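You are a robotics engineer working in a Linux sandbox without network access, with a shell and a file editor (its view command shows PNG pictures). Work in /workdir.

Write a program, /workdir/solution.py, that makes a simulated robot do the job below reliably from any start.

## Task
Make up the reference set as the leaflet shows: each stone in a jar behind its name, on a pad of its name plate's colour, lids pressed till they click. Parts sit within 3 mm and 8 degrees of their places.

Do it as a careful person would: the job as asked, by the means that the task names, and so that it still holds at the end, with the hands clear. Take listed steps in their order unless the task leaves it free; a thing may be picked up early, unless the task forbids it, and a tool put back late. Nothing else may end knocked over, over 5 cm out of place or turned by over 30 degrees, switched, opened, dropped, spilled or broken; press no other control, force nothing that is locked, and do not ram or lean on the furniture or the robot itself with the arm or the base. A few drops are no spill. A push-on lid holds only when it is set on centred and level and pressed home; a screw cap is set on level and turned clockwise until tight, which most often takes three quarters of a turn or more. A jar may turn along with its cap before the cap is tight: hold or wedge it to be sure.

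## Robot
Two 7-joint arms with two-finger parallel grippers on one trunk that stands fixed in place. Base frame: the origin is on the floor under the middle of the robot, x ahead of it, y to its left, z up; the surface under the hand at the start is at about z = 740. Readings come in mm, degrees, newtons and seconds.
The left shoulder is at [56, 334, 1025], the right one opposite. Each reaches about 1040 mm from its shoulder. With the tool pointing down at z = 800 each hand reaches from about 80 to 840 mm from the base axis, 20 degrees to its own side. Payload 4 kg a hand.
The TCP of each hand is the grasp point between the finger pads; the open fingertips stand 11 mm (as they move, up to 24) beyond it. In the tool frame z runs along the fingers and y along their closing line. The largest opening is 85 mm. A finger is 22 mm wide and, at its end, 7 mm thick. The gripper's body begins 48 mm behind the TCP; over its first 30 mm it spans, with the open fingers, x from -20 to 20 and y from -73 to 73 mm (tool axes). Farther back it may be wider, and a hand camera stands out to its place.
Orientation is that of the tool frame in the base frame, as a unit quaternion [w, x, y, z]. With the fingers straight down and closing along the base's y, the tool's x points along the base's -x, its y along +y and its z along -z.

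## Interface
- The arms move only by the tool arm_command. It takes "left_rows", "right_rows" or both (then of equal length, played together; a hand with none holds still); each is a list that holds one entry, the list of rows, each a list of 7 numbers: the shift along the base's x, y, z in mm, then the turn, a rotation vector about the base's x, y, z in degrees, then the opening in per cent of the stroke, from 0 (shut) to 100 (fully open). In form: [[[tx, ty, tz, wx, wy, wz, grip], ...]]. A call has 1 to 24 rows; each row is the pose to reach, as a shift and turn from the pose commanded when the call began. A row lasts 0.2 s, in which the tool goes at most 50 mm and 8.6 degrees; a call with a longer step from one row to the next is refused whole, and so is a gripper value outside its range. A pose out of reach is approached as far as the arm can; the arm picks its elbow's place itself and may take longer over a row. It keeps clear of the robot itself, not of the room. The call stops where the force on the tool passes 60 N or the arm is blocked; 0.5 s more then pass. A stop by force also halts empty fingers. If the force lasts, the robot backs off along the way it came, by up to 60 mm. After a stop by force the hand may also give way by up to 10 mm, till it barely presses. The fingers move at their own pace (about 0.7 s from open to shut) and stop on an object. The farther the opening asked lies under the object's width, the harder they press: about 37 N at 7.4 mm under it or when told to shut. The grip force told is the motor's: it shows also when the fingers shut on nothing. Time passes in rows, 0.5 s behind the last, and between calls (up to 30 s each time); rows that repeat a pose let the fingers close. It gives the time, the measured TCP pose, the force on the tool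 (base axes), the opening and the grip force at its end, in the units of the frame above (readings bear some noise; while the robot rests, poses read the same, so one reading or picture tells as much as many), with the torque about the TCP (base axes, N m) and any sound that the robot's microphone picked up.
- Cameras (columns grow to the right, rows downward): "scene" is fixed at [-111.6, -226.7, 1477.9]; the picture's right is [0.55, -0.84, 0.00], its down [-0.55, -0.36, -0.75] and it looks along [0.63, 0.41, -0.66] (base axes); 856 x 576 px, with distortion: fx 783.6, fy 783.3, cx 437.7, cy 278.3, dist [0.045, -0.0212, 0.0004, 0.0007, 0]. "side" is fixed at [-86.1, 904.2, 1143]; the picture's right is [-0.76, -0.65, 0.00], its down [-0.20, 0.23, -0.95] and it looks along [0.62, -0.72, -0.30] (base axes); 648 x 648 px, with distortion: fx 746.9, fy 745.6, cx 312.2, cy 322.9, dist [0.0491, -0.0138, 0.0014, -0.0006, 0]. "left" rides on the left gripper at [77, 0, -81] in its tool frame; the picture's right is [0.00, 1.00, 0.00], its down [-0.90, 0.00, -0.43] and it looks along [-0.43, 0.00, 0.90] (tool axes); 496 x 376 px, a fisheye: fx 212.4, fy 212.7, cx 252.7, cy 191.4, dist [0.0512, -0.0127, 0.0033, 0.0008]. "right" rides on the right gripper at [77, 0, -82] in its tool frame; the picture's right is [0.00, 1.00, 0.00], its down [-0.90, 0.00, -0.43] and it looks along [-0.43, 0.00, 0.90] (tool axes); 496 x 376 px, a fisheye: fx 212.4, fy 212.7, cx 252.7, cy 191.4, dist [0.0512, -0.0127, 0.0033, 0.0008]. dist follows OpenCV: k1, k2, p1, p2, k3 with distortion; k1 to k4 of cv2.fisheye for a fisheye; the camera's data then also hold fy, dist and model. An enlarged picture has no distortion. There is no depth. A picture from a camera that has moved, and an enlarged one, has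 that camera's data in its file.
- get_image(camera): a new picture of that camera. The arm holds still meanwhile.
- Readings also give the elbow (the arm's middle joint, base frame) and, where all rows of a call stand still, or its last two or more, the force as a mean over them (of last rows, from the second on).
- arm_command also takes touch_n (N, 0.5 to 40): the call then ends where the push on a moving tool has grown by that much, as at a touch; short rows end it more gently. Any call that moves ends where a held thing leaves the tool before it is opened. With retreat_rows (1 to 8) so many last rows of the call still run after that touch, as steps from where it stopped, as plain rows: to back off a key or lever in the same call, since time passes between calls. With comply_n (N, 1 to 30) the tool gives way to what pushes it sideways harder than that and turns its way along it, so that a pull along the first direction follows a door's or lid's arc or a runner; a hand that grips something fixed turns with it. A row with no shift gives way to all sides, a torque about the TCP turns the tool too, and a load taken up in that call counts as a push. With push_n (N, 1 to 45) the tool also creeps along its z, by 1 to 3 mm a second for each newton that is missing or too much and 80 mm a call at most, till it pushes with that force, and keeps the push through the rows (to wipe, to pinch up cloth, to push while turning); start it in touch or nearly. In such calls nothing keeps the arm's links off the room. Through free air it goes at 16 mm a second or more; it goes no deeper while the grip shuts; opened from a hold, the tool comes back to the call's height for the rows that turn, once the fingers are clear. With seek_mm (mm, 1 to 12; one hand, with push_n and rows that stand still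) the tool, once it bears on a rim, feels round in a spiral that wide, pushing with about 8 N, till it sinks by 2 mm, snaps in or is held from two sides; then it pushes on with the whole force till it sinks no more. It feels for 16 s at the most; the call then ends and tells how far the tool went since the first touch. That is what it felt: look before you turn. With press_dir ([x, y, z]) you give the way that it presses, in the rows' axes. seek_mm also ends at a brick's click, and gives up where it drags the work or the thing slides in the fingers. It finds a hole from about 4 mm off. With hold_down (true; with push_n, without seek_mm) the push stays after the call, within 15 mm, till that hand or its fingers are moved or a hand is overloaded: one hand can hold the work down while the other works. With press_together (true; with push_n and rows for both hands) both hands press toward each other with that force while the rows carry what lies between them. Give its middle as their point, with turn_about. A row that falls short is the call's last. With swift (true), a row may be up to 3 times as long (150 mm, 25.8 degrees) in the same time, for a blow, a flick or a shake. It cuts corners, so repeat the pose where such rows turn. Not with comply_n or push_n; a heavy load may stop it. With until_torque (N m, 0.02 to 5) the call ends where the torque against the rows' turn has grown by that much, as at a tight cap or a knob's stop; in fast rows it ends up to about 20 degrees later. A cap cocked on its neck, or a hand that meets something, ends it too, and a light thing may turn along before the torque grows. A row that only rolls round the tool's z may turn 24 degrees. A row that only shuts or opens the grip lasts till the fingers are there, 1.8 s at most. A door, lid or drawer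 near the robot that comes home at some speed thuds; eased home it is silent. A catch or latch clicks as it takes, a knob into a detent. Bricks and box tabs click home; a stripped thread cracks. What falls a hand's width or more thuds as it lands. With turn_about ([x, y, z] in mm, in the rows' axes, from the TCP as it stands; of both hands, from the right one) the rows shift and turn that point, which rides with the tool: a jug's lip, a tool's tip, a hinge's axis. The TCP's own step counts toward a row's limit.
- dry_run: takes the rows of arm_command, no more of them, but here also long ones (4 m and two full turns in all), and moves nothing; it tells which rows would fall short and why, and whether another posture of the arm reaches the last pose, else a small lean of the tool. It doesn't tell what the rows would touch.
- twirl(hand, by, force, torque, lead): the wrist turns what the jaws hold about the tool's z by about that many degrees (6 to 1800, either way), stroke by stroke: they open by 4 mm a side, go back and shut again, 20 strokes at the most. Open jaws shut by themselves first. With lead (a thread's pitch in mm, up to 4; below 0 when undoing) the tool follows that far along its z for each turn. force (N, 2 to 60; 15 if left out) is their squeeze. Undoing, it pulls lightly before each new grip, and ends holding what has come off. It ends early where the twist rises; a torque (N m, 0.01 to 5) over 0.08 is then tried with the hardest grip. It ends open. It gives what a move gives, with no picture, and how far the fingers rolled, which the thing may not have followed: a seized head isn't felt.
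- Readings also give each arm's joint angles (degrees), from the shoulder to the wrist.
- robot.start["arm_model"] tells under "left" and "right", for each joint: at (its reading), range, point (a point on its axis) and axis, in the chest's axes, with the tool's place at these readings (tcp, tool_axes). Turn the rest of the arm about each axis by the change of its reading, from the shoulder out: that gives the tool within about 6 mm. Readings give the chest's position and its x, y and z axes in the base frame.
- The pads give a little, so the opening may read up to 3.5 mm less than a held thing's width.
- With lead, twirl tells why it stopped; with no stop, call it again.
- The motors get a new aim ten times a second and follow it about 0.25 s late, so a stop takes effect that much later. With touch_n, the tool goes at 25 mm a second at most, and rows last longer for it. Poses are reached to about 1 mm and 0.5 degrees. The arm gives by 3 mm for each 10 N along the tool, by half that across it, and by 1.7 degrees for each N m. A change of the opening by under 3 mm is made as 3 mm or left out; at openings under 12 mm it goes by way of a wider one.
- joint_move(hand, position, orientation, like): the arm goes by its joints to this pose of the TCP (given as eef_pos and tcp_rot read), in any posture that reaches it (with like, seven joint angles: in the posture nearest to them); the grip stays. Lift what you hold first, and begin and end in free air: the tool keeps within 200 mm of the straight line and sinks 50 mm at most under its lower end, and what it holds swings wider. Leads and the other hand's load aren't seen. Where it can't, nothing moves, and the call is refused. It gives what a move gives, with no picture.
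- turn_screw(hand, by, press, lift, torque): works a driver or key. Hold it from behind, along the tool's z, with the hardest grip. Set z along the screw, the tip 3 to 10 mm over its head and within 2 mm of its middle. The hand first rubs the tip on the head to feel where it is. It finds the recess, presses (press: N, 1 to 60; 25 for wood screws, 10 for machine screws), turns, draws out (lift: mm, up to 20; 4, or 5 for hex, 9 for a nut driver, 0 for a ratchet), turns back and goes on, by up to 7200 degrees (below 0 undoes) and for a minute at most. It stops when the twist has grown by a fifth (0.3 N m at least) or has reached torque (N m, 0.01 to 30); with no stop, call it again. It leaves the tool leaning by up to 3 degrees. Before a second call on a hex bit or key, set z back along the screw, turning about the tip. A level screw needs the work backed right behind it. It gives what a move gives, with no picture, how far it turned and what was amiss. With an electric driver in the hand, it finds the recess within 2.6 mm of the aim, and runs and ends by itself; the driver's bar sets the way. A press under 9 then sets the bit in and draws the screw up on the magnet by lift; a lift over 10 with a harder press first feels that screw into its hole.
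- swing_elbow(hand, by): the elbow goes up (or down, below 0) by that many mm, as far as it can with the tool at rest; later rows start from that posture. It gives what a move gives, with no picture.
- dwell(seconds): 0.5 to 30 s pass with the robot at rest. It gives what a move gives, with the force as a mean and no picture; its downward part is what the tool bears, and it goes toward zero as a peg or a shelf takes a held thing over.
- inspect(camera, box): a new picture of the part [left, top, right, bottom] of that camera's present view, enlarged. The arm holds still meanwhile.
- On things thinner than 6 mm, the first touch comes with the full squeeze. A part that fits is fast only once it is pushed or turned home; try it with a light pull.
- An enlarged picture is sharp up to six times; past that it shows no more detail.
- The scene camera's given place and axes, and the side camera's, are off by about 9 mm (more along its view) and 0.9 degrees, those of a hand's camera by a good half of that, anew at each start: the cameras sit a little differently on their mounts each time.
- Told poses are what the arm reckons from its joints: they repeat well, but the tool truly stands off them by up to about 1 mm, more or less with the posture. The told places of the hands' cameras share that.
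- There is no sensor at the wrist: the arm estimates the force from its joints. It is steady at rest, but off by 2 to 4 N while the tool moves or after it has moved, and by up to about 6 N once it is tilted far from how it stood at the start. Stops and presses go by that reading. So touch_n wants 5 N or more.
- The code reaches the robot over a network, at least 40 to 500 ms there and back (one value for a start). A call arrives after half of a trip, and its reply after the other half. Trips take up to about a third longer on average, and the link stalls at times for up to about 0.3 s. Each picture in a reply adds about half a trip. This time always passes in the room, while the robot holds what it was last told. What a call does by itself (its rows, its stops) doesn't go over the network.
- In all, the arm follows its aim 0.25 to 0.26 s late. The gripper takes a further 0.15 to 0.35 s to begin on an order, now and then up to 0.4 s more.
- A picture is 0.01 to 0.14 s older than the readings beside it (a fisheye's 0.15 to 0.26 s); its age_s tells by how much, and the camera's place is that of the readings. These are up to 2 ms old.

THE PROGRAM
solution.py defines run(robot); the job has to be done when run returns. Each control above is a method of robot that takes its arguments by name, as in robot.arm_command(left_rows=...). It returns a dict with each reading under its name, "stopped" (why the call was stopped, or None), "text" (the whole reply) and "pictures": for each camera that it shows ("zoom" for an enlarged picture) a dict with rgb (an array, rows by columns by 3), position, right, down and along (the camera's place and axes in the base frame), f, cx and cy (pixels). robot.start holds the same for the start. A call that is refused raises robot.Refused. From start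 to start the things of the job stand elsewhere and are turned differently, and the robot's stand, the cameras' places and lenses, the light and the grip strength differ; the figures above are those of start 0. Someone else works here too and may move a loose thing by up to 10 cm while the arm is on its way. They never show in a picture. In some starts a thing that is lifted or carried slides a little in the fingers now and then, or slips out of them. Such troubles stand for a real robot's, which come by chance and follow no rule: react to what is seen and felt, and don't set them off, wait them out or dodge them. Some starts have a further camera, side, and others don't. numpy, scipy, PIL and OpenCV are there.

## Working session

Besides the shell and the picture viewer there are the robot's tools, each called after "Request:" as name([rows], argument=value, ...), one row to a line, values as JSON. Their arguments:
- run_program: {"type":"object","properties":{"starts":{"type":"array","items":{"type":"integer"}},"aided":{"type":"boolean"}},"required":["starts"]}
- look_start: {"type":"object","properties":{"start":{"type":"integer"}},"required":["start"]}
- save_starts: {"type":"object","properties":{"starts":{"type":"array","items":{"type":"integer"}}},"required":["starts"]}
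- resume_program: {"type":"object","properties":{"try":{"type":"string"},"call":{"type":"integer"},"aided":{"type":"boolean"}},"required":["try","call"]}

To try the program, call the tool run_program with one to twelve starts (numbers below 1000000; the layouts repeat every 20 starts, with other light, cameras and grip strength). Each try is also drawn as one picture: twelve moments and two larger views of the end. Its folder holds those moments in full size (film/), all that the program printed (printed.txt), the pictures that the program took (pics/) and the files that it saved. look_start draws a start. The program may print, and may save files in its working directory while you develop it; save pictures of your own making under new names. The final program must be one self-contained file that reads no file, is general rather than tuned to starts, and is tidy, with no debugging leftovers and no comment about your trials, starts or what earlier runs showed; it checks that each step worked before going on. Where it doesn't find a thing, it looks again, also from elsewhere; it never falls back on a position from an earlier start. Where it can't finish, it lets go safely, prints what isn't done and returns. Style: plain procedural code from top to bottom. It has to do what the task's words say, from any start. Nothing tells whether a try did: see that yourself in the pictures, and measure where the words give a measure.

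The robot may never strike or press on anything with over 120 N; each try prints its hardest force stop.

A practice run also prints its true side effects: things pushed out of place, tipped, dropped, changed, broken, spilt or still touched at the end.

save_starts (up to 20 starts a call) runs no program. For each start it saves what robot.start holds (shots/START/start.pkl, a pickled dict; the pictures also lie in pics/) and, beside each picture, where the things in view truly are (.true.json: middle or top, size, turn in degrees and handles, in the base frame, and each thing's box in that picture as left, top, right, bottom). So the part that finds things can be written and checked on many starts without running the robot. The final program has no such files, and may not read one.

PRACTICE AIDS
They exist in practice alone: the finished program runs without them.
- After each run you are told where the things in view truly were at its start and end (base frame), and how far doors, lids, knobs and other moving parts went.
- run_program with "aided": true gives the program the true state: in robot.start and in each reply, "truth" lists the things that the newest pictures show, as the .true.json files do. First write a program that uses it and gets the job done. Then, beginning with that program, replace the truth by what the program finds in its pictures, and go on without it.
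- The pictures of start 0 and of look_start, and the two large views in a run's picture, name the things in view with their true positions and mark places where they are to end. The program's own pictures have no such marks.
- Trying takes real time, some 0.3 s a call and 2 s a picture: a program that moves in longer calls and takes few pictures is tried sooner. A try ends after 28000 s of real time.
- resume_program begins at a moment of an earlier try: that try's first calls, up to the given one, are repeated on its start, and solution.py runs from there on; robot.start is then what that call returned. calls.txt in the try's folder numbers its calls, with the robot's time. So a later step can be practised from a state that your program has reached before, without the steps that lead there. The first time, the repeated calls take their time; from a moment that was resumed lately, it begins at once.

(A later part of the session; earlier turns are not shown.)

```bash
cd /workdir/src; cat p1_head.py p2_motion.py p3_camera.py
```

```text
"""Makes up the gemstone reference set in the leaflet's order: jars, pads, stones, lids.

Lengths are in mm and angles in degrees. A pose is [x, y, z, yaw, pitch, roll] of the TCP, with the
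fingers straight down at zero pitch and roll. Heights of parts are counted from the table.
"""
from functools import lru_cache
from itertools import product
from types import SimpleNamespace

import cv2
import numpy as np
from scipy.optimize import least_squares
from scipy.spatial.transform import Rotation

HANDS = ('left', 'right')
SIDE = {'left': 1, 'right': -1}
SHOULDER = {'left': np.array([56., 334.]), 'right': np.array([56., -334.])}
PARKING = {'left': np.array([450., 560.]), 'right': np.array([480., -480.])}
EASY_POSTURE = [-20, 20, -10, 85, 0, 75, 160]
FINGERS_DOWN = Rotation.from_euler('y', 180, degrees=True)
STROKE = 85.
# How far the fingertips stand beyond the TCP, against the opening.
TIP_REACH = ([0, 16, 32, 40, 45, 55, 70, 85], [24.2, 24.3, 23.4, 22.6, 22., 20.2, 16.4, 10.9])
HIGH = 290.
# Beyond the reach of the upright hand, the fingers slant outward by up to this much.
MOST_LEAN = 28
# To turn a part over, the hand pitches from the first of these angles to the second, or the third for a stone. It
# pinches the part this far from the fingers' middle and from their tips, near the corner that is lowest at first.
SWING, PINCH = (-40, 50, 63), (6, 5)
# A hand's camera rides this far behind and above the TCP.
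EYE_BEHIND, EYE_ABOVE = 77., 81.
# How far a hand camera is likely to sit off its given place and axes.
MOUNT_PLAY = np.array([4, 4, 8, 0.5, 0.5, 0.5])

# The holder's frame: x runs from JADE to AGATE, y away from the name plates.
HOLDER_SIZE = (270., 90., 25.)
SLOT_X = (-99., -33., 33., 99.)
POCKET_Y, POCKET_RADIUS = 10., 20.5
PLATE_Y, PLATE_SIZE, PLATE_TOP = -29.07, (48., 15.), 25.75
PLATE_SHADE = (1, -1, 1, -1)
HOLDER_TINT = np.array([0.03, 0.15])
LEAFLET_WIDTH, LEAFLET_HEIGHT, LEAFLET_DEPTH, LEAFLET_SLOPE = 420., 265., 215., np.radians(61)

STEPS = (('jar',) * 4,
         ('white pad', 'black pad', 'white pad', 'black pad'),
         ('jade', 'amber', 'lapis', 'agate'),
         ('lid',) * 4)

# Radius and height of the circular edges that show on each round part.
RINGS = {'jar': ((16.5, 22), (16.5, 5), (20, 5), (20, 16), (22.4, 16), (20, 0)),
         'pad': ((16, 21.5), (12.2, 20.5), (13, 22), (11.5, 18), (16, 0)),
         'lid': ((22.8, 21.5), (20.4, 8.5), (23, 8.5), (20.4, 21.3), (23, 0))}
UPTURNED_RINGS = {'jar': tuple((radius, 22 - height) for radius, height in RINGS['jar']),
                  'pad': ((16, 22), (16, 0)),
                  'lid': tuple((radius, 24 - height) for radius, height in RINGS['lid'])}
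# Those of them that tell a part in its slot from what lies under it. A lid stands a little high till it is pressed.
SEATED_RINGS = {'jar': ((16.5, 5), (22.4, 16)),
                'pad': ((16, 21.5), (12.2, 20.5)),
                'lid': ((22.8, 23), (23, 10), (20.4, 10))}

# The fingers come down `margin` wider than the part, with their tips to `hold` above its underside, and shut
# in stages to `squeezes` under its width. Its underside has to pass the `rim`, is let go at `release`,
# and ends at `seat`.
HANDLING = {'jar': dict(margin=14, hold=9, squeezes=(8,), rim=25, release=14, seat=16),
            'pad': dict(margin=14, hold=9, squeezes=(1, 4), rim=38, release=30, seat=20),
            'stone': dict(margin=11, hold=2, squeezes=(4,), rim=43, release=40, seat=37.5),
            'lid': dict(margin=14, hold=7, squeezes=(8,), rim=38, release=31, seat=32)}


def part_kind(family, length, width, height, tint=(0, 0), shade=0):
    """The tint is the part's log ratios of red and blue to green, its shade the log brightness; both less the table's."""
    return SimpleNamespace(family=family, length=length, width=width, height=height, tint=np.array(tint), shade=shade,
                           **HANDLING[family])


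KINDS = {'jar': part_kind('jar', 45, 45, 22),
         'white pad': part_kind('pad', 32, 32, 22, shade=0.45),
         'black pad': part_kind('pad', 32, 32, 22, shade=-0.9),
         'jade': part_kind('stone', 22, 17, 12, (-0.3, -0.2)),
         'amber': part_kind('stone', 20.8, 18.8, 12.7, (0.43, -0.93)),
         'lapis': part_kind('stone', 20, 20, 11.4, (-0.09, 0.63)),
         'agate': part_kind('stone', 22, 16, 12, (0.76, -0.15)),
         'lid': part_kind('lid', 46, 46, 24)}

# All that the program has found out so far; begin() fills it.
world = SimpleNamespace()


class Setback(Exception):
    """A step didn't go as planned and has to be looked at again."""


# ---------------------------------------------------------------- geometry

def heading(yaw):
    return np.array([np.cos(np.radians(yaw)), np.sin(np.radians(yaw))])


def wrap(angle, period=360):
    return (angle + period / 2) % period - period / 2


def distance(a, b):
    return float(np.hypot(a[0] - b[0], a[1] - b[1]))


def from_frame(points, frame):
    """Takes points from a level frame [x, y, yaw] to the base frame."""
    points = np.array(points, float)
    c, s = heading(frame[2])
    points[..., :2] = points[..., :2] @ np.array([[c, s], [-s, c]]) + frame[:2]
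    return points


def into_frame(points, frame):
    points = np.array(points, float)
    c, s = heading(frame[2])
    points[..., :2] = (points[..., :2] - frame[:2]) @ np.array([[c, -s], [s, c]])
    return points


def slot_place(slot):
    return from_frame([SLOT_X[slot], POCKET_Y], world.holder)


def stack_top(slot):
    """The height of what has been built up in a slot."""
    return max([0] + [KINDS[step[slot]].seat + KINDS[step[slot]].height for step in STEPS[:world.layers[slot]]])


def tip_reach(gap):
    return float(np.interp(gap, *TIP_REACH))


def attitude(pose):
    return Rotation.from_euler('ZYX', pose[3:], degrees=True) * FINGERS_DOWN


def pose_at(hand, place, height, yaw):
    arm = world.arms[hand]
    return np.array([place[0], place[1], arm.table + height, yaw, arm.lean, 0.])


# ---------------------------------------------------------------- moving the arms

def reading(hand, name):
    return world.readings[f'{hand}_{name}']


def measured_pose(hand, near_yaw):
    w, x, y, z = reading(hand, 'tcp_rot')
    angles = (Rotation.from_quat([x, y, z, w]) * FINGERS_DOWN.inv()).as_euler('ZYX', degrees=True)
    angles[0] = near_yaw + wrap(angles[0] - near_yaw)
    return np.r_[reading(hand, 'eef_pos'), angles]


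def command(hand, poses, grips=None, **options):
    """Plays the poses as one call and keeps track of where the arm is aiming afterwards."""
    arm = world.arms[hand]
    back = attitude(arm.aim).inv()
    rows = [np.r_[pose[:3] - arm.aim[:3], (attitude(pose) * back).as_rotvec(degrees=True), grip].tolist()
            for pose, grip in zip(poses, grips or [arm.grip] * len(poses))]
    reply = world.robot.arm_command(**{f'{hand}_rows': [rows]}, **options)
    world.readings.update(reply)
    world.clicked |= 'snap' in reply['text']
    arm.pose = measured_pose(hand, (arm.aim[3] + poses[-1][3]) / 2)
    error = arm.pose - poses[-1]
    arm.aim = poses[-1] + np.where((np.abs(error) > 1.5) | bool(reply['stopped']), error, 0.2 * error)
    return reply


def move(hand, goal, step=40., **options):
    """Goes to the pose in a straight line; returns why it was stopped, or None."""
    while True:
        start = world.arms[hand].aim
        span = goal - start
        count = int(np.ceil(max(np.linalg.norm(span[:3]) / step, np.linalg.norm(span[3:]) / 8, 1)))
        poses = [start + span * (i + 1) / count for i in range(min(count, 20))]
        reply = command(hand, poses + poses[-1:] * 2, **options)
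        if reply['stopped'] or count <= 20:
            return reply['stopped']
        if np.abs(world.arms[hand].pose - poses[-1]).max() > 10:
            return 'out of reach'


def go(hand, goal):
    """A move through free air, which has to arrive."""
    for _ in range(2):
        stopped = move(hand, goal)
        if stopped:
            raise Setback(f'the {hand} hand was stopped: {stopped}')
        if np.abs(world.arms[hand].pose - goal).max() < 1.5:
            return
    if np.abs(world.arms[hand].pose - goal).max() > 10:
        world.arms[hand].cramped = True
        raise Setback(f'the {hand} hand fell short')


def at_height(hand, height):
    goal = world.arms[hand].aim.copy()
    goal[2] = world.arms[hand].table + height
    return goal


def height_of(hand):
    return world.arms[hand].pose[2] - world.arms[hand].table


def lower(hand, goal):
    """Goes down gently till the goal or a touch that lasts; returns how far short of the goal it ended."""
    arm = world.arms[hand]
    for _ in range(4):
        before = arm.pose[2]
        move(hand, goal, step=3., touch_n=6.)
        if arm.pose[2] - goal[2] < 3 or before - arm.pose[2] < 0.8:
            break
    return arm.pose[2] - goal[2]


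def set_gap(hand, gap):
    """Moves the fingers. A soft part may quiver between them and halt them, and then the order is repeated."""
    arm = world.arms[hand]
    arm.grip = float(np.clip(100 * gap / STROKE, 0, 100))
    for _ in range(4):
        if not command(hand, [arm.aim] * 3)['stopped']:
            break
    return reading(hand, 'finger_gap')


def azimuth(hand, place):
    dx, dy = place[:2] - SHOULDER[hand]
    return np.degrees(np.arctan2(dy, dx))


def wrist_yaws(hand, place, yaw, period):
    """All yaws equal to this one, up to the period, that the wrist can take at the place.

    A leaning hand has to keep its fingers pointing away from the shoulder, whatever yaw is asked.
    """
    least, most, period = (155, 205, 10) if world.arms[hand].lean else (15, 265, period)
    return [y for y in wrap(yaw, period) + np.arange(-360, 361, period)
            if least <= SIDE[hand] * (y - azimuth(hand, place)) <= most]


def easy_yaw(hand, place):
    """The yaw nearest to straight ahead that the wrist can take at the place."""
    return SIDE[hand] * max(0., SIDE[hand] * azimuth(hand, place) + 15)


def reach_at(height, lean=0):
    return np.sqrt(733. ** 2 - (height + 25) ** 2) + 4.5 * lean


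def reaches(hand, place, lean=0):
    return distance(place, SHOULDER[hand]) < reach_at(90, lean) and place[0] > 200


def lean_for(hand, place):
    return 0 if reaches(hand, place) else 3 + min(lean for lean in range(MOST_LEAN) if reaches(hand, place, lean))


def pulled_in(hand, place, height, lean=0):
    """The nearest place that the hand reaches with ease at this height: neither at full stretch nor cramped."""
    radius = np.clip(distance(place, SHOULDER[hand]), 170 + 0.8 * height, reach_at(height, lean) - 15)
    return SHOULDER[hand] + radius * heading(azimuth(hand, place))


def hand_points(pose, gap):
    """Points on the outside of the fingers, the gripper, the wrist and the camera."""
    tip, half = tip_reach(gap), gap / 2
    outline = [(tip, half), (tip, half + 7), (tip - 18, half + 9), (tip - 34, half + 16), (-30, 58), (-48, 73)]
    points = [(x, side * y, z) for z, y in outline for x in (-11, 0, 11) for side in (-1, 1)]
    points += [(x, y, z) for x in (-20, 20) for y in (-73, -35, 0, 35, 73) for z in (-48, -78)]
    points += [(x, y, z) for x in (58, 105) for y in (-20, 20) for z in (-68, -110)]
    points += [(*(radius * heading(a)), z) for a in range(0, 360, 30) for radius, z in ((50, -80), (65, -140))]
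    points += [(110, y, -145) for y in (-45, 0, 45)]
    return attitude(pose).apply(points) + pose[:3]


def leaflet_room(points):
    """Least distance of the points, with z counted from the table, from the leaflet and its stand."""
    if world.leaflet is None:
        return np.inf
    back, along, up = into_frame(points, world.leaflet).T
    return np.max([up * np.cos(LEAFLET_SLOPE) - back * np.sin(LEAFLET_SLOPE), back - LEAFLET_DEPTH,
                   np.abs(along) - LEAFLET_WIDTH / 2, up - LEAFLET_HEIGHT], 0).min()


def room(points, apart_from=None):
    """Least distance of the points from all that stands on the table, but for one part or slot."""
    posts = [(part.place, KINDS[part.name].length / 2, KINDS[part.name].height)
             for part in world.parts if part is not apart_from]
    posts += [(slot_place(slot), 23, stack_top(slot)) for slot in range(4) if slot != apart_from]
    rooms = [np.maximum(np.linalg.norm(points[:, :2] - place, axis=1) - radius, points[:, 2] - top).min()
             for place, radius, top in posts]
    if points[:, 2].min() < HOLDER_SIZE[2] - 1:
        x, y, z = into_frame(points, world.holder).T
        rooms.append(np.max([np.abs(x) - HOLDER_SIZE[0] / 2, np.abs(y) - HOLDER_SIZE[1] / 2,
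                             z - HOLDER_SIZE[2]], 0).min())
    return min(rooms + [leaflet_room(points) - 8])


def yaw_room(hand, place, height, gap, yaw, apart_from):
    """Ranks a yaw by the room that it leaves round the hand, then by how little the wrist has to turn."""
    points = hand_points(np.array([place[0], place[1], height, yaw, 0, 0]), gap)
    return min(room(points, apart_from), 14.) - 0.005 * abs(yaw - world.arms[hand].aim[3])


def travel(hand, goal):
    """Rises, crosses over, round the leaflet if need be, and comes down to the goal."""
    arm = world.arms[hand]
    start, end = arm.aim.copy(), goal.copy()
    start[2] = end[2] = max(start[2], goal[2])
    if start[2] > arm.aim[2] + 3:
        start[:2] = pulled_in(hand, start, start[2] - arm.table, start[4])
        if distance(start, arm.aim) > 1 and height_of(hand) < 85:
            go(hand, at_height(hand, 90))
    if end[2] > goal[2] + 3:
        end[:2] = pulled_in(hand, end, end[2] - arm.table, end[4])

    def room_on_way(a, b):
        return min(leaflet_room(hand_points(pose - [0, 0, arm.table, 0, 0, 0], STROKE * arm.grip / 100))
                   for pose in np.linspace(a, b, 25))

    way = [start, end]
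    if world.leaflet is not None:
        enough = min(20, room_on_way(start, start) - 2, room_on_way(end, end) - 2)
        for back in (50, 100, 150, 200, 250):
            if room_on_way(*way[len(way) // 2 - 1:len(way) // 2 + 1]) > enough:
                break
            shift = np.r_[-back * heading(world.leaflet[2]), 0, 0, 0, 0]
            way = [start, start + shift, end + shift, end]
    for pose in way + [goal]:
        if np.abs(pose - arm.aim).max() > 0.5:
            go(hand, pose)


def wound_up(hand, leeway=(110, 65, 65, 90, 70, 70, np.inf)):
    """Tells if the arm has swung round into a posture from which its joints soon meet their limits."""
    return world.arms[hand].cramped or (np.abs(np.subtract(reading(hand, 'joint angles'), EASY_POSTURE)) > leeway).any()


def park(hand):
    """Takes the hand to its own side of the table, and the arm into an easy posture."""
    arm, pose = world.arms[hand], pose_at(hand, PARKING[hand], HIGH, easy_yaw(hand, PARKING[hand]))
    try:
        travel(hand, pose)
    except Setback:
        if not wound_up(hand) or height_of(hand) < 150:
            raise
    if wound_up(hand, 30):
        world.readings.update(world.robot.joint_move(hand=hand, position=pose[:3].tolist(),
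                                                     orientation=np.roll(attitude(pose).as_quat(), 1).tolist(),
                                                     like=EASY_POSTURE))
        arm.aim, arm.pose, arm.cramped = pose, measured_pose(hand, pose[3]), False


def parked(hand):
    return distance(world.arms[hand].aim, PARKING[hand]) < 10


def take_turn(hand):
    """Gets the other arm out of this one's way, and this one into an easy posture."""
    other = HANDS[1 - HANDS.index(hand)]
    if not parked(other):
        park(other)
    if wound_up(hand):
        park(hand)


# ---------------------------------------------------------------- the hand cameras

def axes_of(picture):
    u, _, vt = np.linalg.svd([picture['right'], picture['down'], picture['along']])
    return u @ vt


def make_view(hand, picture):
    """Splits a picture into log brightness and two log colour ratios: red and blue against green."""
    arm, axes = world.arms[hand], axes_of(picture)
    tones = np.log(picture['rgb'].astype(np.float32) + 8)
    return SimpleNamespace(hand=hand, pose=arm.pose.copy(), axes=axes, place=arm.pose[:3] + arm.eye @ axes,
                           focal=picture['f'], middle=np.array([picture['cx'], picture['cy']]),
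                           size=np.array(tones.shape[1::-1]), light=blurred(tones.mean(2), 0.8),
                           colour=blurred(tones[..., ::2] - tones[..., 1:2], 1))


def look(hand, centre, radius):
    """An enlarged picture of the space round a point."""
    arm = world.arms[hand]
    lens = arm.lens
    rim = np.array([[*(centre[:2] + radius * heading(a)), arm.table + centre[2] + up]
                    for a in range(0, 360, 20) for up in (-13, 13)])
    rays = attitude(arm.pose).inv().apply(rim - arm.pose[:3]) @ arm.eye_axes.T - arm.eye - arm.mount[:3]
    across = np.hypot(rays[:, 0], rays[:, 1])[:, None] + 1e-9
    angle = np.minimum(np.arctan2(across, rays[:, 2:]), 0.95)
    bent = angle * np.polyval([*lens['dist'][3::-1], 1], angle ** 2)
    pixels = [lens['cx'], lens['cy']] + lens['f'] * bent * rays[:, :2] / across
    size = np.array(lens['rgb'].shape[1::-1])
    low = np.clip(pixels.min(0), 0, size - 40)
    high = np.clip(pixels.max(0), low + 40, size)
    reply = world.robot.inspect(camera=hand, box=[int(edge) for edge in (*low, *high)])
    return make_view(hand, reply['pictures']['zoom'])


def camera_of(view, mount=None):
    """The camera's true axes and place, with z counted from the table."""
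    arm = world.arms[view.hand]
    mount = arm.mount if mount is None else mount
    return (cv2.Rodrigues(np.radians(mount[3:]))[0] @ view.axes,
            view.place + mount[:3] @ view.axes - [0, 0, arm.table])


def project(view, points, mount=None):
    axes, place = camera_of(view, mount)
    rays = (points - place) @ axes.T
    return view.middle + view.focal * rays[..., :2] / np.maximum(rays[..., 2:], 1)


def in_picture(view, pixels):
    return ((pixels > 2) & (pixels < view.size - 3)).all(-1)


def sample(image, pixels):
    """The image's values at an array of pixels with two leading axes."""
    return cv2.remap(image, pixels.astype(np.float32), None, cv2.INTER_LINEAR, borderMode=cv2.BORDER_REPLICATE)


def blurred(image, sigma):
    return cv2.GaussianBlur(image, (0, 0), sigma)


def level_grid(centre, half, step, height):
    """Points of a level square; the first axis runs along x and the second along y."""
    steps = np.arange(-half, half + step / 2, step)
    x, y = np.meshgrid(centre[0] + steps, centre[1] + steps, indexing='ij')
    return np.dstack([x, y, np.full_like(x, height)])


def clear_of_hand(view, points):
    """Which points are in the picture and short of the direction in which the fingers begin."""
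    rays = attitude(view.pose).inv().apply((points - camera_of(view)[1]).reshape(-1, 3)).reshape(points.shape)
    return in_picture(view, project(view, points)) & (-rays[..., 0] < 0.64 * rays[..., 2])


def behind_leaflet(points):
    if world.leaflet is None:
        return np.zeros(points.shape[:-1], bool)
    local = into_frame(points, world.leaflet)
    return (local[..., 0] > 0) & (np.abs(local[..., 1]) < LEAFLET_WIDTH / 2 + local[..., 0])


def greenness(view):
    return -view.colour.mean(2)


def normals_in(view, points, normals, mount=None):
    """Where level edges show, which way they face in the picture, and the pixels per mm across them."""
    pixels = project(view, points, mount)
    along = project(view, points + 0.1 * np.cross([0, 0, 1], normals), mount) - pixels
    across = along[:, ::-1] * [1, -1] / (np.linalg.norm(along, axis=1)[:, None] + 1e-9)
    scale = 10 * ((project(view, points + 0.1 * normals, mount) - pixels) * across).sum(1)
    return pixels, across * np.sign(scale)[:, None], np.abs(scale)


def steepest_steps(image, pixels, across, window, signs=1):
    """Searches across each edge for the steepest step of its sign; gives its place and its size."""
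    offsets = np.outer(window, np.linspace(-1, 1, 41)) * np.ones((len(pixels), 1))
    probes = pixels[:, None] + offsets[..., None] * across[:, None]
    nudge = 0.7 * across[:, None]
    slope = (sample(image, probes + nudge) - sample(image, probes - nudge)) * np.reshape(signs, (-1, 1))
    best = slope.argmax(1)[:, None]
    size = np.take_along_axis(slope, best, 1)
    weight = np.clip(slope - size / 2, 0, None) * (np.abs(offsets - np.take_along_axis(offsets, best, 1)) < 2)
    offset = (weight * offsets).sum(1) / (weight.sum(1) + 1e-9)
    return pixels + offset[:, None] * across, (size * (best > 0) * (best < 40))[:, 0]


# ---------------------------------------------------------------- finding the holder

def rectangle(centre, size, height):
    """Points along a level rectangle's sides, and their outward normals."""
    points, normals = [], []
    for axis in (0, 1):
        for side in (-1, 1):
            for along in np.arange(2 - size[1 - axis] / 2, size[1 - axis] / 2 - 1.9, (1., 2.)[axis]):
                offset, normal = np.zeros(3), np.zeros(3)
                offset[axis], offset[1 - axis], normal[axis] = side * size[axis] / 2, along, side
                points.append(offset + [*centre, height])
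                normals.append(normal)
    return np.array(points), np.array(normals)


@lru_cache(None)
def holder_edges():
    """The edges of the four plates (groups 0 to 3) and of the top face (group 4), in the holder's frame."""
    shapes = [rectangle((x, PLATE_Y), PLATE_SIZE, PLATE_TOP) for x in SLOT_X]
    shapes.append(rectangle((0, 0), HOLDER_SIZE[:2], HOLDER_SIZE[2]))
    groups = np.concatenate([np.full(len(points), k) for k, (points, _) in enumerate(shapes)])
    return np.vstack([s[0] for s in shapes]), np.vstack([s[1] for s in shapes]), groups


def match_holder(view, holder, mount, window):
    """Pairs points on the holder's edges with steps in the picture, within the window in mm."""
    model, normals, groups = holder_edges()
    points, normals = from_frame(model, holder), from_frame(normals, [0, 0, holder[2]])
    pixels, across, scale = normals_in(view, points, normals, mount)
    window = np.clip(window * scale, 2.5, 40)
    signs = np.array([-shade for shade in PLATE_SHADE] + [1])[groups]
    on_plate, plate_step = steepest_steps(view.light, pixels, across, window, signs)
    on_rim, rim_step = steepest_steps(greenness(view), pixels, across, window, signs)
    far_side = ((camera_of(view)[1] - points) * normals).sum(1) < 0
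    good = np.where(groups < 4, plate_step > 0.07, (rim_step > 0.025) & far_side) & in_picture(view, pixels)
    return SimpleNamespace(view=view, model=model[good], groups=groups[good],
                           found=np.where((groups < 4)[:, None], on_plate, on_rim)[good],
                           across=(across / np.maximum(scale, 0.3)[:, None])[good])


def misfit(match, holder, mount):
    """How far the matched steps lie from the holder's edges, in mm."""
    return ((project(match.view, from_frame(match.model, holder), mount) - match.found) * match.across).sum(1)


def plates_matched(match, holder, mount, tolerance):
    close = np.abs(misfit(match, holder, mount)) < tolerance
    ends = np.abs(np.abs(match.model[:, 1] - PLATE_Y) - PLATE_SIZE[1] / 2) > 0.1
    return sum((close & (match.groups == k) & ends).sum() >= 8 and (close & (match.groups == k) & ~ends).sum() >= 20
               for k in range(4))


def solve_holder(matches, holder, mount, spread):
    """The holder's frame that suits the matches best; an uncalibrated camera may shift on its mount too."""
    def errors(holder, mount):
        return np.concatenate([np.where(m.groups < 4, 1., 0.5) * misfit(m, holder, mount) for m in matches])

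    if world.arms[matches[0].view.hand].calibrated:
        return least_squares(errors, holder, args=(mount,), loss='cauchy', f_scale=spread).x, mount
    best = least_squares(lambda x: np.r_[errors(x[:3], x[3:]), 0.3 * spread * x[3:] / MOUNT_PLAY],
                         np.r_[holder, mount], loss='cauchy', f_scale=spread).x
    return best[:3], best[3:]


def fit_holder(view, holder, mount, windows):
    """Refines the holder's frame in one picture, and counts the plates that bear it out."""
    for window in windows:
        match = match_holder(view, holder, mount, window)
        if len(match.model) < 40:
            return SimpleNamespace(holder=holder, match=match, plates=0)
        holder, mount = solve_holder([match], holder, mount, window / 4)
    return SimpleNamespace(holder=holder, match=match, plates=plates_matched(match, holder, mount, 0.6))


@lru_cache(None)
def holder_stencil(yaw):
    """What plates and outline look like from above, at 2 mm a cell."""
    x, y, _ = into_frame(level_grid((0, 0), 150, 2, 0), [0, 0, yaw]).transpose(2, 0, 1)
    plates = np.zeros_like(x)
    for middle, shade in zip(SLOT_X, PLATE_SHADE):
        outside = np.maximum(np.abs(x - middle) - PLATE_SIZE[0] / 2, np.abs(y - PLATE_Y) - PLATE_SIZE[1] / 2)
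        plates += shade * (2. * (outside < 0) - (outside < 5))
    outside = np.maximum(np.abs(x) - HOLDER_SIZE[0] / 2, np.abs(y) - HOLDER_SIZE[1] / 2)
    return np.dstack([plates, 0.3 * np.sign(outside) * (np.abs(outside) < 7)]).astype(np.float32)


def search_holder(view, around, reach, yaws):
    """Looks for the holder within reach of a place and at these yaws; answers like fit_holder."""
    arm = world.arms[view.hand]
    grid = level_grid(around, 150 + reach, 2, HOLDER_SIZE[2])
    seen = (clear_of_hand(view, grid) & ~behind_leaflet(grid)).astype(np.float32)
    images = view.light, 4 * greenness(view)
    fits = []
    for rise in (0,) if arm.calibrated else (0, -11, 11, -22, 22):
        mount = arm.mount + [0, 0, rise, 0, 0, 0]
        layers = [sample(image, project(view, grid, mount)) for image in images]
        features = np.dstack([seen * np.clip(layer - blurred(seen * layer, 6) / (blurred(seen, 6) + 1e-6), -0.3, 0.3)
                              for layer in layers])
        guesses = []
        for yaw in yaws:
            scores = cv2.matchTemplate(features, holder_stencil(round(yaw)), cv2.TM_CCORR)
            i, j = np.unravel_index(scores.argmax(), scores.shape)
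            guesses.append((scores[i, j], *grid[i + 75, j + 75, :2], yaw))
        fits.append(fit_holder(view, np.array(max(guesses)[1:]), mount, (5, 4, 2.5, 1.5, 1)))
        if fits[-1].plates == 4:
            break
    return max(fits, key=lambda fit: fit.plates)


def fit_mount(hand, views):
    """Finds how the camera really sits on the hand from pictures of the holder; tells if they all agree."""
    arm = world.arms[hand]
    fits = [search_holder(view, world.holder, 30, world.holder[2:]) for view in views]
    fits = [fit for fit in fits if fit.plates >= 3]
    if len(fits) < 3:
        return False
    holder, mount, matches = fits[0].holder, arm.mount, [fit.match for fit in fits]
    for spread in (5, 1, 0.3):
        holder, mount = solve_holder(matches, holder, mount, spread)
    for window in (3, 1.5, 1.2):
        matches = [match_holder(view, holder, mount, window) for view in views]
        holder, mount = solve_holder(matches, holder, mount, window / 3)
    if sum(plates_matched(match, holder, mount, 1.) >= 2 for match in matches) < len(views) - 1:
        return False
    world.holder, arm.mount, arm.calibrated = holder, mount, True
    return True
```

```bash
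cd /workdir/src; cat p4_parts.py
```

```text
# ---------------------------------------------------------------- measuring round parts

@lru_cache(None)
def ring_stencil(radius, step):
    """The doubled angle of the outward direction, on a thin ring."""
    x, y, _ = level_grid((0, 0), 27, step, 0).transpose(2, 0, 1)
    thin, wide = (np.exp(-((np.hypot(x, y) - radius) / width) ** 2) for width in (step, 5 * step))
    turn = (thin / thin.sum() - 0.6 * wide / wide.sum()) * np.exp(2j * np.arctan2(y, x))
    return np.dstack([turn.real, turn.imag]).astype(np.float32)


def edge_turns(view, grid):
    """The doubled angle of the brightness slope over a level grid; faint and strong edges count alike."""
    pixels = project(view, grid)
    along_x, along_y = np.gradient(blurred(sample(view.light, pixels), 0.8))
    slope = along_x + 1j * along_y
    power = np.abs(slope) ** 2
    turn = in_picture(view, pixels) * 2 * slope ** 2 / (power + 2 * blurred(power, 3) + 2 * np.median(power) + 1e-9)
    return np.dstack([turn.real, turn.imag]).astype(np.float32)


def fit_rings(view, rings, centre, base, reach, step):
    """The place within reach where the picture's edges follow the rings best, and how well, from 0 to 1."""
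    votes = sum(cv2.matchTemplate(edge_turns(view, level_grid(centre, 27 + reach, step, base + height)),
                                  ring_stencil(radius, step), cv2.TM_CCORR) for radius, height in rings) / len(rings)
    peak = np.array(np.unravel_index(votes.argmax(), votes.shape))
    cells = np.indices(votes.shape).transpose(1, 2, 0)
    weight = np.clip(votes - votes.max() + 0.05, 0, None) * (np.abs(cells - peak).max(2) < 3)
    return centre[:2] - reach + step * np.tensordot(weight, cells, 2) / weight.sum(), votes.max()


# ---------------------------------------------------------------- measuring stones

def tint_of(view):
    return view.colour - world.arms[view.hand].table_colour


def likeness(tint, kind):
    """One where the tint is the stone's own, and zero or less where it is the table's or another stone's."""
    along = tint @ kind.tint / (kind.tint @ kind.tint)
    return along - np.abs(tint @ (kind.tint[::-1] * [1, -1])) / (kind.tint @ kind.tint)


def stone_surface(kind):
    """Points on a cabochon: an oval wall with a rounded foot, and a dome above it."""
    rises = np.radians(np.arange(0, 71, 10))
    levels = [(0.87, 0), (1, 0.19), *zip(np.cos(rises) ** 0.8, 0.5 + 0.62 * np.sin(rises) ** 0.8)]
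    oval = heading(np.arange(0, 360, 3)).T * [kind.length / 2, kind.width / 2]
    return np.vstack([np.c_[scale * oval, np.full(len(oval), level * kind.height)] for scale, level in levels])


def fit_stone(view, kind, centre, base):
    """A stone's level frame [x, y, yaw] and the misfit of its outline in mm; None if it isn't there."""
    like = likeness(tint_of(view), kind).astype(np.float32)
    middle = project(view, np.r_[centre[:2], base + kind.height / 2])
    scale = view.focal / ((np.r_[centre[:2], base] - camera_of(view)[1]) @ view.axes[2])
    patches, _ = cv2.findContours((like > 0.35).astype(np.uint8), cv2.RETR_EXTERNAL, cv2.CHAIN_APPROX_NONE)
    patches = [patch[:, 0] for patch in patches if cv2.contourArea(patch) > 100 * scale ** 2]
    if not patches:
        return None, np.inf
    ways, surface = heading(np.arange(0, 360, 4)), stone_surface(kind) + [0, 0, base]
    extent = (min(patches, key=lambda patch: distance(patch.mean(0), middle)) @ ways).max(0)

    def errors(x):
        return ((project(view, from_frame(surface, x[:3])) @ ways).max(0) - extent) / scale + x[3]

    fit = min((least_squares(errors, [*centre[:2], yaw, 0], x_scale=[1, 1, 20, 1]) for yaw in (0, 60, 120)),
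              key=lambda fit: fit.cost)
    for window in (1., 0.6):
        pixels = project(view, from_frame(surface, fit.x[:3]))
        edge, _ = steepest_steps(-like * np.exp(view.light), pixels[(pixels @ ways).argmax(0)], ways.T, window * scale)
        extent = (edge * ways.T).sum(1)
        fit = least_squares(errors, fit.x, x_scale=[1, 1, 20, 1], loss='cauchy', f_scale=0.06)
    return fit.x[:3], np.abs(fit.fun).mean() + abs(fit.x[3]) / 3


# ---------------------------------------------------------------- finding the loose parts and the leaflet

@lru_cache(None)
def sector_stencils(radius):
    """For each of eight sectors: the mean just inside a circle less the mean just outside, at 2 mm a cell."""
    x, y, _ = level_grid((0, 0), 34, 2, 0).transpose(2, 0, 1)
    out, sector = np.hypot(x, y) - radius, np.floor(np.arctan2(y, x) / (np.pi / 4) + 0.5) % 8
    inside, outside = (out > -12) & (out < -1), (out > 3) & (out < 10)
    return [((inside & (sector == k)) / (inside & (sector == k)).sum()
             - (outside & (sector == k)) / (outside & (sector == k)).sum()).astype(np.float32) for k in range(8)]


def disc_scores(image, radius):
    """How much higher the image is inside a circle than round it, nearly all the way round."""
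    return np.sort([cv2.filter2D(image.astype(np.float32), -1, stencil) for stencil in sector_stencils(radius)], 0)[1:4].mean(0)


def peaks(scores, least):
    return np.argwhere((scores >= cv2.dilate(scores, np.ones((15, 15)))) & (scores > least))


def plain_view(view, points):
    """Which places on the table this picture shows well: steeply from above, and not behind something big."""
    eye = camera_of(view)[1]
    x, y, _ = np.moveaxis(into_frame(points, world.holder), -1, 0)
    plain = (np.abs(x) > HOLDER_SIZE[0] / 2 + 5) | (np.abs(y) > HOLDER_SIZE[1] / 2 + 5)
    plain &= np.linalg.norm(points[..., :2] - eye[:2], axis=-1) < 0.62 * eye[2]
    for way in range(0, 360, 90):
        plain &= clear_of_hand(view, points + [*(26 * heading(way)), 0])
    return plain & ~behind_leaflet(points)


def new_part(name, place, doubts=0):
    return SimpleNamespace(name=name, place=np.array(place[:2]), yaw=0., checked=False, doubts=doubts)


def find_parts(view):
    """The loose parts that a picture of a stretch of table shows well."""
    grid = level_grid(camera_of(view)[1], 270, 2, 10)
    pixels, plain = project(view, grid), plain_view(view, grid)
    tint, light = sample(blurred(tint_of(view), 1), pixels), sample(blurred(view.light, 1), pixels)
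    found = []
    for stone in STEPS[2]:
        scores = disc_scores(np.clip(likeness(tint, KINDS[stone]), 0, 1), 9)
        found += [new_part(stone, grid[i, j]) for i, j in peaks(scores, 0.5)]
    grey = np.clip(tint.min(2) + tint.mean(2), -0.04, 0.07) / 2
    for i, j in peaks(disc_scores(grey, 22.5), 0.004):
        if not plain[i, j] or any(distance(part.place, grid[i, j]) < 22 for part in found):
            continue
        away = np.linalg.norm(grid - grid[i, j], axis=2)
        around = (away > 27) & (away < 35)
        if np.median(np.abs(tint[around]).max(1)) > 0.06:
            continue
        shade = np.median(light[away < 10]) - np.median(light[around])
        red, blue = np.median(tint[away < 10], 0)
        if shade < -0.55 or red - blue > 0.04:
            scores = disc_scores(-light if shade < -0.55 else tint[..., 0], 16) * (away < 14)
            found.append(new_part('black pad' if shade < -0.55 else 'white pad', grid[scores == scores.max()][0]))
            continue
        (jar, as_jar), (lid, as_lid) = (fit_rings(view, RINGS[name], grid[i, j], 0, 8, 0.8) for name in ('jar', 'lid'))
        haze = min(np.percentile(tint[away < 17].mean(1), 25), 0.045)
        jars_in = min(world.layers) > 0
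        if max(as_jar, as_lid) > 0.15:
            is_lid = jars_in or as_lid - as_jar + 3 * haze > 0.135
            found.append(new_part('lid', lid) if is_lid else new_part('jar', jar))
        elif ('lid' if jars_in else 'jar') in world.missing:
            found.append(new_part('lid' if jars_in else 'jar', grid[i, j], doubts=1))
    return [part for part in found if plain_view(view, np.r_[part.place, 10])]


def stray_scores(view, kind, grid):
    """How much each point of a level grid looks like the middle of such a part, however it lies: about 0 to 1."""
    if kind.family == 'stone':
        tint = sample(blurred(tint_of(view), 1), project(view, grid))
        return disc_scores(np.clip(likeness(tint, kind), 0, 1), 9)
    if kind.family == 'pad':
        return disc_scores(sample(blurred(view.light, 1), project(view, grid + [0, 0, 5])) / kind.shade, 16)
    turns = edge_turns(view, grid + [0, 0, 8]) + edge_turns(view, grid - [0, 0, 8])
    return 1.25 * sum(cv2.filter2D(turns[..., k], -1, ring_stencil(22, 2)[..., k]) for k in (0, 1))


def find_stray(views, name, slot):
    """The middle of such a part that lies on the holder other than in a slot where it belongs; None if there is none."""
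    kind, grid = KINDS[name], level_grid(world.holder, 180, 2, 0)
    x, y, _ = into_frame(grid, world.holder).transpose(2, 0, 1)
    wanted = (np.abs(x) < HOLDER_SIZE[0] / 2 + 5) & (np.abs(y) < HOLDER_SIZE[1] / 2 + 5)
    for other, middle in enumerate(SLOT_X):
        if kind.family in ('jar', 'lid') or name == STEPS[1][other] and other != slot:
            wanted &= np.hypot(x - middle, y - POCKET_Y) > (20 if kind.family == 'pad' else 13)
    points = np.array([grid + [0, 0, height] for height in range(28, 53, 3)])
    scores = wanted * np.array([np.mean([stray_scores(view, kind, level) for view in views], 0) for level in points])
    return points[scores == scores.max()][0] if scores.max() > 0.55 else None


def map_table(views):
    """A grid on the table's plane, and where on it the pictures show bare table, paper and the holder's tint."""
    grid = level_grid((600, 100), 700, 4, 0)
    table, paper, holder = np.zeros((3, *grid.shape[:2]), bool)
    for view in views:
        pixels, seen = project(view, grid), clear_of_hand(view, grid)
        tint, light = sample(blurred(tint_of(view), 1.5), pixels), sample(view.light, pixels)
        red, blue = tint.transpose(2, 0, 1)
        table |= seen & (np.abs(tint).max(2) < 0.04)
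        paper |= seen & (red > 0.07) & (red - blue > 0.03) & (light > np.median(light[seen]) - 0.5)
        holder |= seen & (np.abs(tint - HOLDER_TINT).max(2) < 0.05) & (blue - red > 0.07)
    return SimpleNamespace(grid=grid, table=table, paper=paper & ~table, holder=holder & ~table)


def find_leaflet(chart):
    """The leaflet's frame: the middle of its foot, and the way it leans back. None if it isn't seen whole."""
    _, labels, stats, _ = cv2.connectedComponentsWithStats(chart.paper.astype(np.uint8))
    for label in 1 + np.flatnonzero(stats[1:, cv2.CC_STAT_AREA] > 300):
        feet = []
        for yaw in np.arange(-60, 60, 0.5):
            back, along, _ = into_frame(chart.grid[labels == label], [0, 0, yaw]).T
            front = np.percentile(back, 0.3)
            foot = along[back < front + 12]
            feet.append((len(foot), np.ptp(foot), *from_frame([front, foot.min() + np.ptp(foot) / 2], [0, 0, yaw]), yaw))
        _, width, *frame = max(feet)
        back, along, _ = into_frame(chart.grid, frame).transpose(2, 0, 1)
        before = (np.abs(back + 20) < 10) & (np.abs(along) < width / 2)
        if abs(width - LEAFLET_WIDTH) < 45 and chart.table[before].mean() > 0.5:
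            return np.array(frame)
    return None
```

```bash
cd /workdir/src; sed -n 1,360p p5_task.py
```

```text
# ---------------------------------------------------------------- looking round

def scan(hand):
    """A picture of all the table that the camera shows steeply from where the hand is."""
    pose, height = world.arms[hand].pose, height_of(hand) + EYE_ABOVE
    return look(hand, np.r_[pose[:2] + (0.13 * height - EYE_BEHIND) * heading(pose[3]), 12], 0.52 * height)


def safe_spot(hand, place, height, yaw):
    """The place, or the next best one that is within reach and keeps the hand off the trunk and the leaflet."""
    spot = pulled_in(hand, np.maximum(place, [280, -np.inf]), height)
    while leaflet_room(hand_points(np.r_[spot, height, yaw, 0, 0], STROKE)) < 25:
        spot -= 10 * heading(world.leaflet[2])
    return spot


def hover(hand, place, height, yaw=None):
    """Brings the camera over the place, with the wrist near this yaw where reach and leaflet allow."""
    wanted = world.arms[hand].aim[3] if yaw is None else yaw
    choices = []
    for yaw in wrist_yaws(hand, place, wanted, 15):
        ideal = place[:2] + EYE_BEHIND * heading(yaw)
        spot = safe_spot(hand, ideal, height, yaw)
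        choices.append((distance(spot, ideal) + 0.15 * abs(wrap(yaw - wanted)), *spot, yaw))
    _, x, y, yaw = min(choices)
    travel(hand, pose_at(hand, (x, y), height, yaw))


def nearest_hand(place):
    return min(HANDS, key=lambda hand: distance(place, SHOULDER[hand]))


def note_parts(view):
    """Brings the list of loose parts up to date. A clear jar is easily missed, so it is given a close look first."""
    found = find_parts(view)
    kept = []
    for part in world.parts:
        same = [new for new in found if distance(new.place, part.place) < 15]
        if same and (same[0].name == part.name or part.checked and {part.name, same[0].name} == {'jar', 'lid'}):
            found = [new for new in found if new is not same[0]]
            part.place = same[0].place
            kept.append(part)
        elif not same and (part.name == 'jar' and not part.doubts or not plain_view(view, np.r_[part.place, 10])):
            kept.append(part)
    world.parts = kept + found


def look_round(hand, place):
    take_turn(hand)
    hover(hand, place, 210)
    note_parts(scan(hand))


def survey():
    """Pictures of the whole table from high up; each round takes them from other places than the last."""
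    wide, turn = ((0, 0), (1, 180), (-1, 0), (0, 180))[world.surveys % 4]
    world.surveys += 1
    views = []
    for hand, (outer, inner) in (('right', (-250, -10)), ('left', (480, 230))):
        take_turn(hand)
        outer, near, far = outer + SIDE[hand] * 70 * wide, 470 - 0.5 * turn, 645 - 0.5 * turn
        for place in ((near, outer), (far, outer), (far, inner), (near, inner)):
            place = pulled_in(hand, np.array(place), HIGH)
            travel(hand, pose_at(hand, place, HIGH, easy_yaw(hand, place) + SIDE[hand] * turn))
            views.append(scan(hand))
        colours = []
        for view in views[-4:]:
            grid = level_grid(camera_of(view)[1], 200, 4, 0)
            colours.append(sample(view.colour, project(view, grid))[clear_of_hand(view, grid)])
        if world.arms[hand].table_colour is None:
            world.arms[hand].table_colour = np.median(np.vstack(colours), 0)
    return views


def find_holder(hand, around):
    """Looks for the holder round a place, from two sides if need be; tells if it is there."""
    take_turn(hand)
    for turn in (0, 120):
        hover(hand, around, 230, world.arms[hand].aim[3] + turn)
        fit = search_holder(scan(hand), around, 120, range(0, 360, 3))
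        if fit.plates >= 3:
            world.holder = fit.holder
            return True
    return False


def holder_in_place(hand, slot):
    """Measures the holder's frame again, round the slot; tells if it is still where it was."""
    view = look(hand, np.r_[slot_place(slot), HOLDER_SIZE[2]], 95)
    fit = fit_holder(view, world.holder, world.arms[hand].mount, (4, 2, 1))
    shift = distance(from_frame([SLOT_X[slot], POCKET_Y], fit.holder), slot_place(slot))
    if fit.plates == 0:
        return (np.abs(misfit(fit.match, world.holder, world.arms[hand].mount)) < 1.2).sum() > 70
    if shift < 2.5 * fit.plates:
        world.holder = fit.holder
    return shift < 2.5 * fit.plates


def follow_holder(hand):
    if not find_holder(hand, world.holder):
        raise Setback('the holder is not in sight')


# ---------------------------------------------------------------- getting ready

def begin(robot):
    world.robot, world.readings, world.arms = robot, dict(robot.start), {}
    for hand in HANDS:
        pose, picture = measured_pose(hand, 0), robot.start['pictures'][hand]
        axes = axes_of(picture)
        world.arms[hand] = SimpleNamespace(aim=pose.copy(), pose=pose, grip=100., lean=0, cramped=False, held=None, table=740.,
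                                           table_colour=None, lens=picture, mount=np.zeros(6), calibrated=False,
                                           eye=axes @ (picture['position'] - pose[:3]),
                                           eye_axes=attitude(pose).inv().apply(axes))
    world.holder = world.leaflet = world.chart = None
    world.parts, world.missing, world.layers, world.surveys, world.clicked = [], set(), [0] * 4, 0, False


def calibrate(hand):
    """Finds how the camera sits on the hand by looking at the holder from all sides, near and far."""
    take_turn(hand)
    views = []
    for turn, height, *offset in ((20, 200, 10, 50), (20, 120, 25, -30), (100, 120, 100, 30), (100, 200, 10, -60),
                                  (180, 200, 140, -50), (180, 120, 100, 30), (260, 120, 25, -30), (260, 200, 120, 60)):
        yaw = azimuth(hand, world.holder) + SIDE[hand] * turn
        travel(hand, pose_at(hand, safe_spot(hand, from_frame(offset, [*world.holder[:2], yaw]), height, yaw), height, yaw))
        views.append(look(hand, np.r_[world.holder[:2], HOLDER_SIZE[2]], 140 if height > 150 else 110))
    return fit_mount(hand, views)


def feel_height(hand):
    """Touches the holder's top to learn the table's height as this arm reckons it."""
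    arm = world.arms[hand]
    spot = min((from_frame([x, 34], world.holder) for x in (-66, 0, 66)),
               key=lambda spot: distance(spot, SHOULDER[hand]))
    if not reaches(hand, spot):
        return
    top = HOLDER_SIZE[2] + tip_reach(0)
    arm.grip = 0.
    travel(hand, pose_at(hand, spot, top + 20, best_yaw(hand, spot, top, 0, world.holder[2], 180, 0)))
    short = lower(hand, at_height(hand, top - 12))
    rise = height_of(hand) - top
    arm.grip = 100.
    go(hand, at_height(hand, 90))
    if short > 1.5 and abs(rise) > 2:
        arm.table += rise
        arm.mount[:3] += arm.eye_axes @ [0, 0, -rise]


def get_ready():
    """Finds the leaflet and the holder, calibrates both cameras and lists the loose parts."""
    views = []
    for hand in HANDS:
        park(hand)
    for _ in range(4):
        views += survey()
        chart = map_table(views)
        world.leaflet = find_leaflet(chart)
        if world.leaflet is None:
            continue
        weight = blurred((chart.holder & ~behind_leaflet(chart.grid)).astype(np.float32), 12)
        around = chart.grid[weight == weight.max()][0]
        if find_holder(nearest_hand(around), around):
            break
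    else:
        raise Setback('the leaflet or the holder is not in sight')
    for hand in sorted(HANDS, key=lambda hand: distance(world.holder, SHOULDER[hand])):
        for _ in range(3):
            if calibrate(hand):
                break
            follow_holder(hand)
        else:
            raise Setback(f'the {hand} camera could not be calibrated')
        feel_height(hand)
    world.chart = map_table(views)
    for view in views:
        note_parts(view)


# ---------------------------------------------------------------- picking up and putting down

def best_yaw(hand, place, height, gap, yaw, period, apart_from):
    return max(wrist_yaws(hand, place, yaw, period),
               key=lambda yaw: yaw_room(hand, place, height, gap, yaw, apart_from))


def symmetry(kind):
    """The least turn after which the fingers meet the part in the same way."""
    return 180 if kind.length > kind.width else 10


def measure(view, kind, place, base, least=0.225):
    """The level frame of such a part near the place, with its underside at that height; None if there is none."""
    if kind.family == 'stone':
        frame, error = fit_stone(view, kind, place, base)
        return frame if error < 0.5 and distance(frame, place) < 14 else None
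    centre, score = fit_rings(view, RINGS[kind.family], place, base, 9, 0.3)
    return np.r_[centre, 0] if score > least else None


def measure_seated(view, kind, slot):
    """The level frame of such a part in the slot; None if there is none, or if it doesn't lie flat."""
    place = slot_place(slot)
    if kind.family == 'stone':
        frame, error = fit_stone(view, kind, place, kind.seat)
        return frame if error < 0.13 and distance(frame, place) < 6 else None
    centre, score = fit_rings(view, SEATED_RINGS[kind.family], place, kind.seat, 4, 0.3)
    grid = level_grid(place, 30, 1, kind.seat + kind.height)
    away, light = np.linalg.norm(grid[..., :2] - place, axis=2), sample(view.light, project(view, grid))
    shade = np.median(light[away < 15]) - np.median(light[np.abs(away - 27) < 2])
    return np.r_[centre, 0] if score > 0.35 and shade * kind.shade >= 0.4 * kind.shade ** 2 else None


def look_at(hand, kind, place, base):
    return look(hand, np.r_[place[:2], base + kind.height / 2], kind.length / 2 + 14)


def examine(hand, part):
    """Gives a loose part a close look, and notes what it is and just how it stands."""
    name = part.name
    view = look_at(hand, KINDS[name], part.place, 0)
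    if name in ('jar', 'lid'):
        part.name = max(('jar', 'lid'), key=lambda name: fit_rings(view, RINGS[name], part.place, 0, 9, 0.3)[1])
    frame = measure(view, KINDS[part.name], part.place, 0)
    if frame is None:
        part.name = name
        part.doubts += 1
        look_round(hand, part.place)
        raise Setback(f'the {name} is not where it was seen')
    part.place, part.yaw, part.checked = frame[:2], frame[2], True


def holding(hand):
    arm = world.arms[hand]
    return reading(hand, 'finger_force') > 0.6 and reading(hand, 'finger_gap') > STROKE * arm.grip / 100 - 1.5


def shut_on(hand, name, widths, most):
    """Shuts the fingers on a part, for each of these widths in turn till they hold something no wider than most."""
    kind, opening = KINDS[name], reading(hand, 'finger_gap')
    for width in widths:
        gaps = [set_gap(hand, width - squeeze) for squeeze in kind.squeezes + kind.squeezes[-1:]]
        if holding(hand):
            break
    if not holding(hand) or gaps[-1] > most or abs(gaps[-1] - gaps[-2]) > 1.3:
        set_gap(hand, opening)
        raise Setback(f'the fingers did not get a steady hold of the {name}')


def grip(hand, name, frame, base):
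    """Comes down round a part that stands at this frame and height, and shuts the fingers on it."""
    arm, kind = world.arms[hand], KINDS[name]
    yaw = arm.aim[3] + (wrap(frame[2] - arm.aim[3], 180) if symmetry(kind) == 180 else 0)
    tips = base + tip_reach(kind.width)
    go(hand, pose_at(hand, frame, tips + kind.height + 8, yaw))
    if lower(hand, pose_at(hand, frame, tips + kind.hold, yaw)) > 3:
        raise Setback(f'the fingers met something on their way down to the {name}')
    shut_on(hand, name, [kind.width], kind.width + 2.5)
    arm.held = SimpleNamespace(name=name, below=height_of(hand) - base, width=kind.width,
                               offset=np.array([into_frame(frame[:2], arm.pose[[0, 1, 3]])[0], 0]))


def grab(hand, part, base, tips):
    """Takes hold of a part however it lies, wherever there is room for the fingers with their tips at this height."""
    arm, kind = world.arms[hand], KINDS[part.name]
    gap, height = kind.length + kind.margin, tips + tip_reach(kind.width)

    def fitness(way):
        yaw, shift = way
        return (yaw_room(hand, part.place + shift * heading(yaw), height, gap, yaw, part) - 0.8 * abs(shift)
                + 1.5 * heading(2 * (yaw - part.yaw))[0] * (symmetry(kind) == 180))

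    yaw, shift = max(product(wrist_yaws(hand, part.place, 0, 10), (0, -3, 3, -6, 6)), key=fitness)
    place, height = part.place + (shift + 0.3 * arm.lean) * heading(yaw), height + 0.05 * arm.lean
    arm.grip = 100 * gap / STROKE
    part.doubts += 1
    travel(hand, pose_at(hand, place, max(height + kind.length, 90), yaw))
    if lower(hand, pose_at(hand, place, height, yaw)) > kind.height - kind.hold:
        raise Setback(f'the fingers met something on their way down to the {part.name}')
    shut_on(hand, part.name, (kind.width, kind.height), np.hypot(kind.length, kind.height) + 2)
    arm.held = SimpleNamespace(name=part.name, below=height_of(hand) - base, width=reading(hand, 'finger_gap'))
    forget(part)


def forget(part):
    world.parts = [other for other in world.parts if other is not part]


def grip_yaw(hand, part, period):
    """The best yaw for gripping a part on the table, and the room that it leaves round the hand."""
    kind = KINDS[part.name]
    grip_at = hand, part.place, kind.hold + tip_reach(kind.width), kind.width + kind.margin
    yaw = best_yaw(*grip_at, part.yaw, period, part)
    return yaw, yaw_room(*grip_at, yaw, part)


def sight(hand, part):
    """Makes sure from above that a part is still where it was seen."""
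    take_turn(hand)
    kind = KINDS[part.name]
    world.arms[hand].grip = 100 * (kind.width + kind.margin) / STROKE
    hover(hand, part.place, 210, grip_yaw(hand, part, 10)[0])
    note_parts(scan(hand))
    if not any(other is part for other in world.parts):
        raise Setback(f'the {part.name} is not where it was seen')


def approach(hand, part, name):
    """Brings the open fingers over an upright part, turned for gripping it; tells if there is room for them."""
    arm, (yaw, _) = world.arms[hand], grip_yaw(hand, part, 10)
    for _ in range(3):
        travel(hand, pose_at(hand, part.place, 90, yaw))
        examine(hand, part)
        if part.name != name:
            raise Setback(f'what looked like a {name} is a {part.name}')
        yaw, leeway = grip_yaw(hand, part, symmetry(KINDS[name]))
        if distance(part.place, arm.pose) < 4 and abs(yaw - arm.aim[3]) < 12:
            break
    return leeway > 1


def carry(hand, place, yaw):
    """Takes the held part over a place, with its underside a little above all that stands on the table."""
    arm = world.arms[hand]
    height = 12 + arm.held.below + max(HOLDER_SIZE[2], *(stack_top(slot) for slot in range(4)))
    go(hand, at_height(hand, max(height, height_of(hand))))
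    travel(hand, pose_at(hand, place, height, yaw))
    if not holding(hand):
        raise Setback(f'the {arm.held.name} is no longer in the hand')


def let_go(hand):
    arm = world.arms[hand]
    set_gap(hand, arm.held.width + 8)
    arm.held, arm.lean = None, 0
    go(hand, at_height(hand, max(105, height_of(hand))))


def spots_for(hands):
    """Places well within the table's edges that these hands reach."""
    inland = cv2.blur(world.chart.table.astype(np.float32), (25, 25)) > 0.95
    spots = [spot for spot in world.chart.grid[::4, ::4][inland[::4, ::4]]
             if all(distance(spot, SHOULDER[hand]) < reach_at(130) for hand in hands)]
    if not spots:
        raise Setback('there is no free place on the table')
    return np.array(spots)


def free_spot(near, hands):
    """The nearest place on the table with room all round that these hands reach."""
    return min(spots_for(hands), key=lambda spot: distance(spot, near) - 20 * min(room(spot[None]), 60)
               - 20 * min(leaflet_room(spot[None]), 120))[:2]


def touch_down(hand, spot, yaw):
    held = world.arms[hand].held
    carry(hand, spot, yaw)
    go(hand, at_height(hand, held.below + 27))
```

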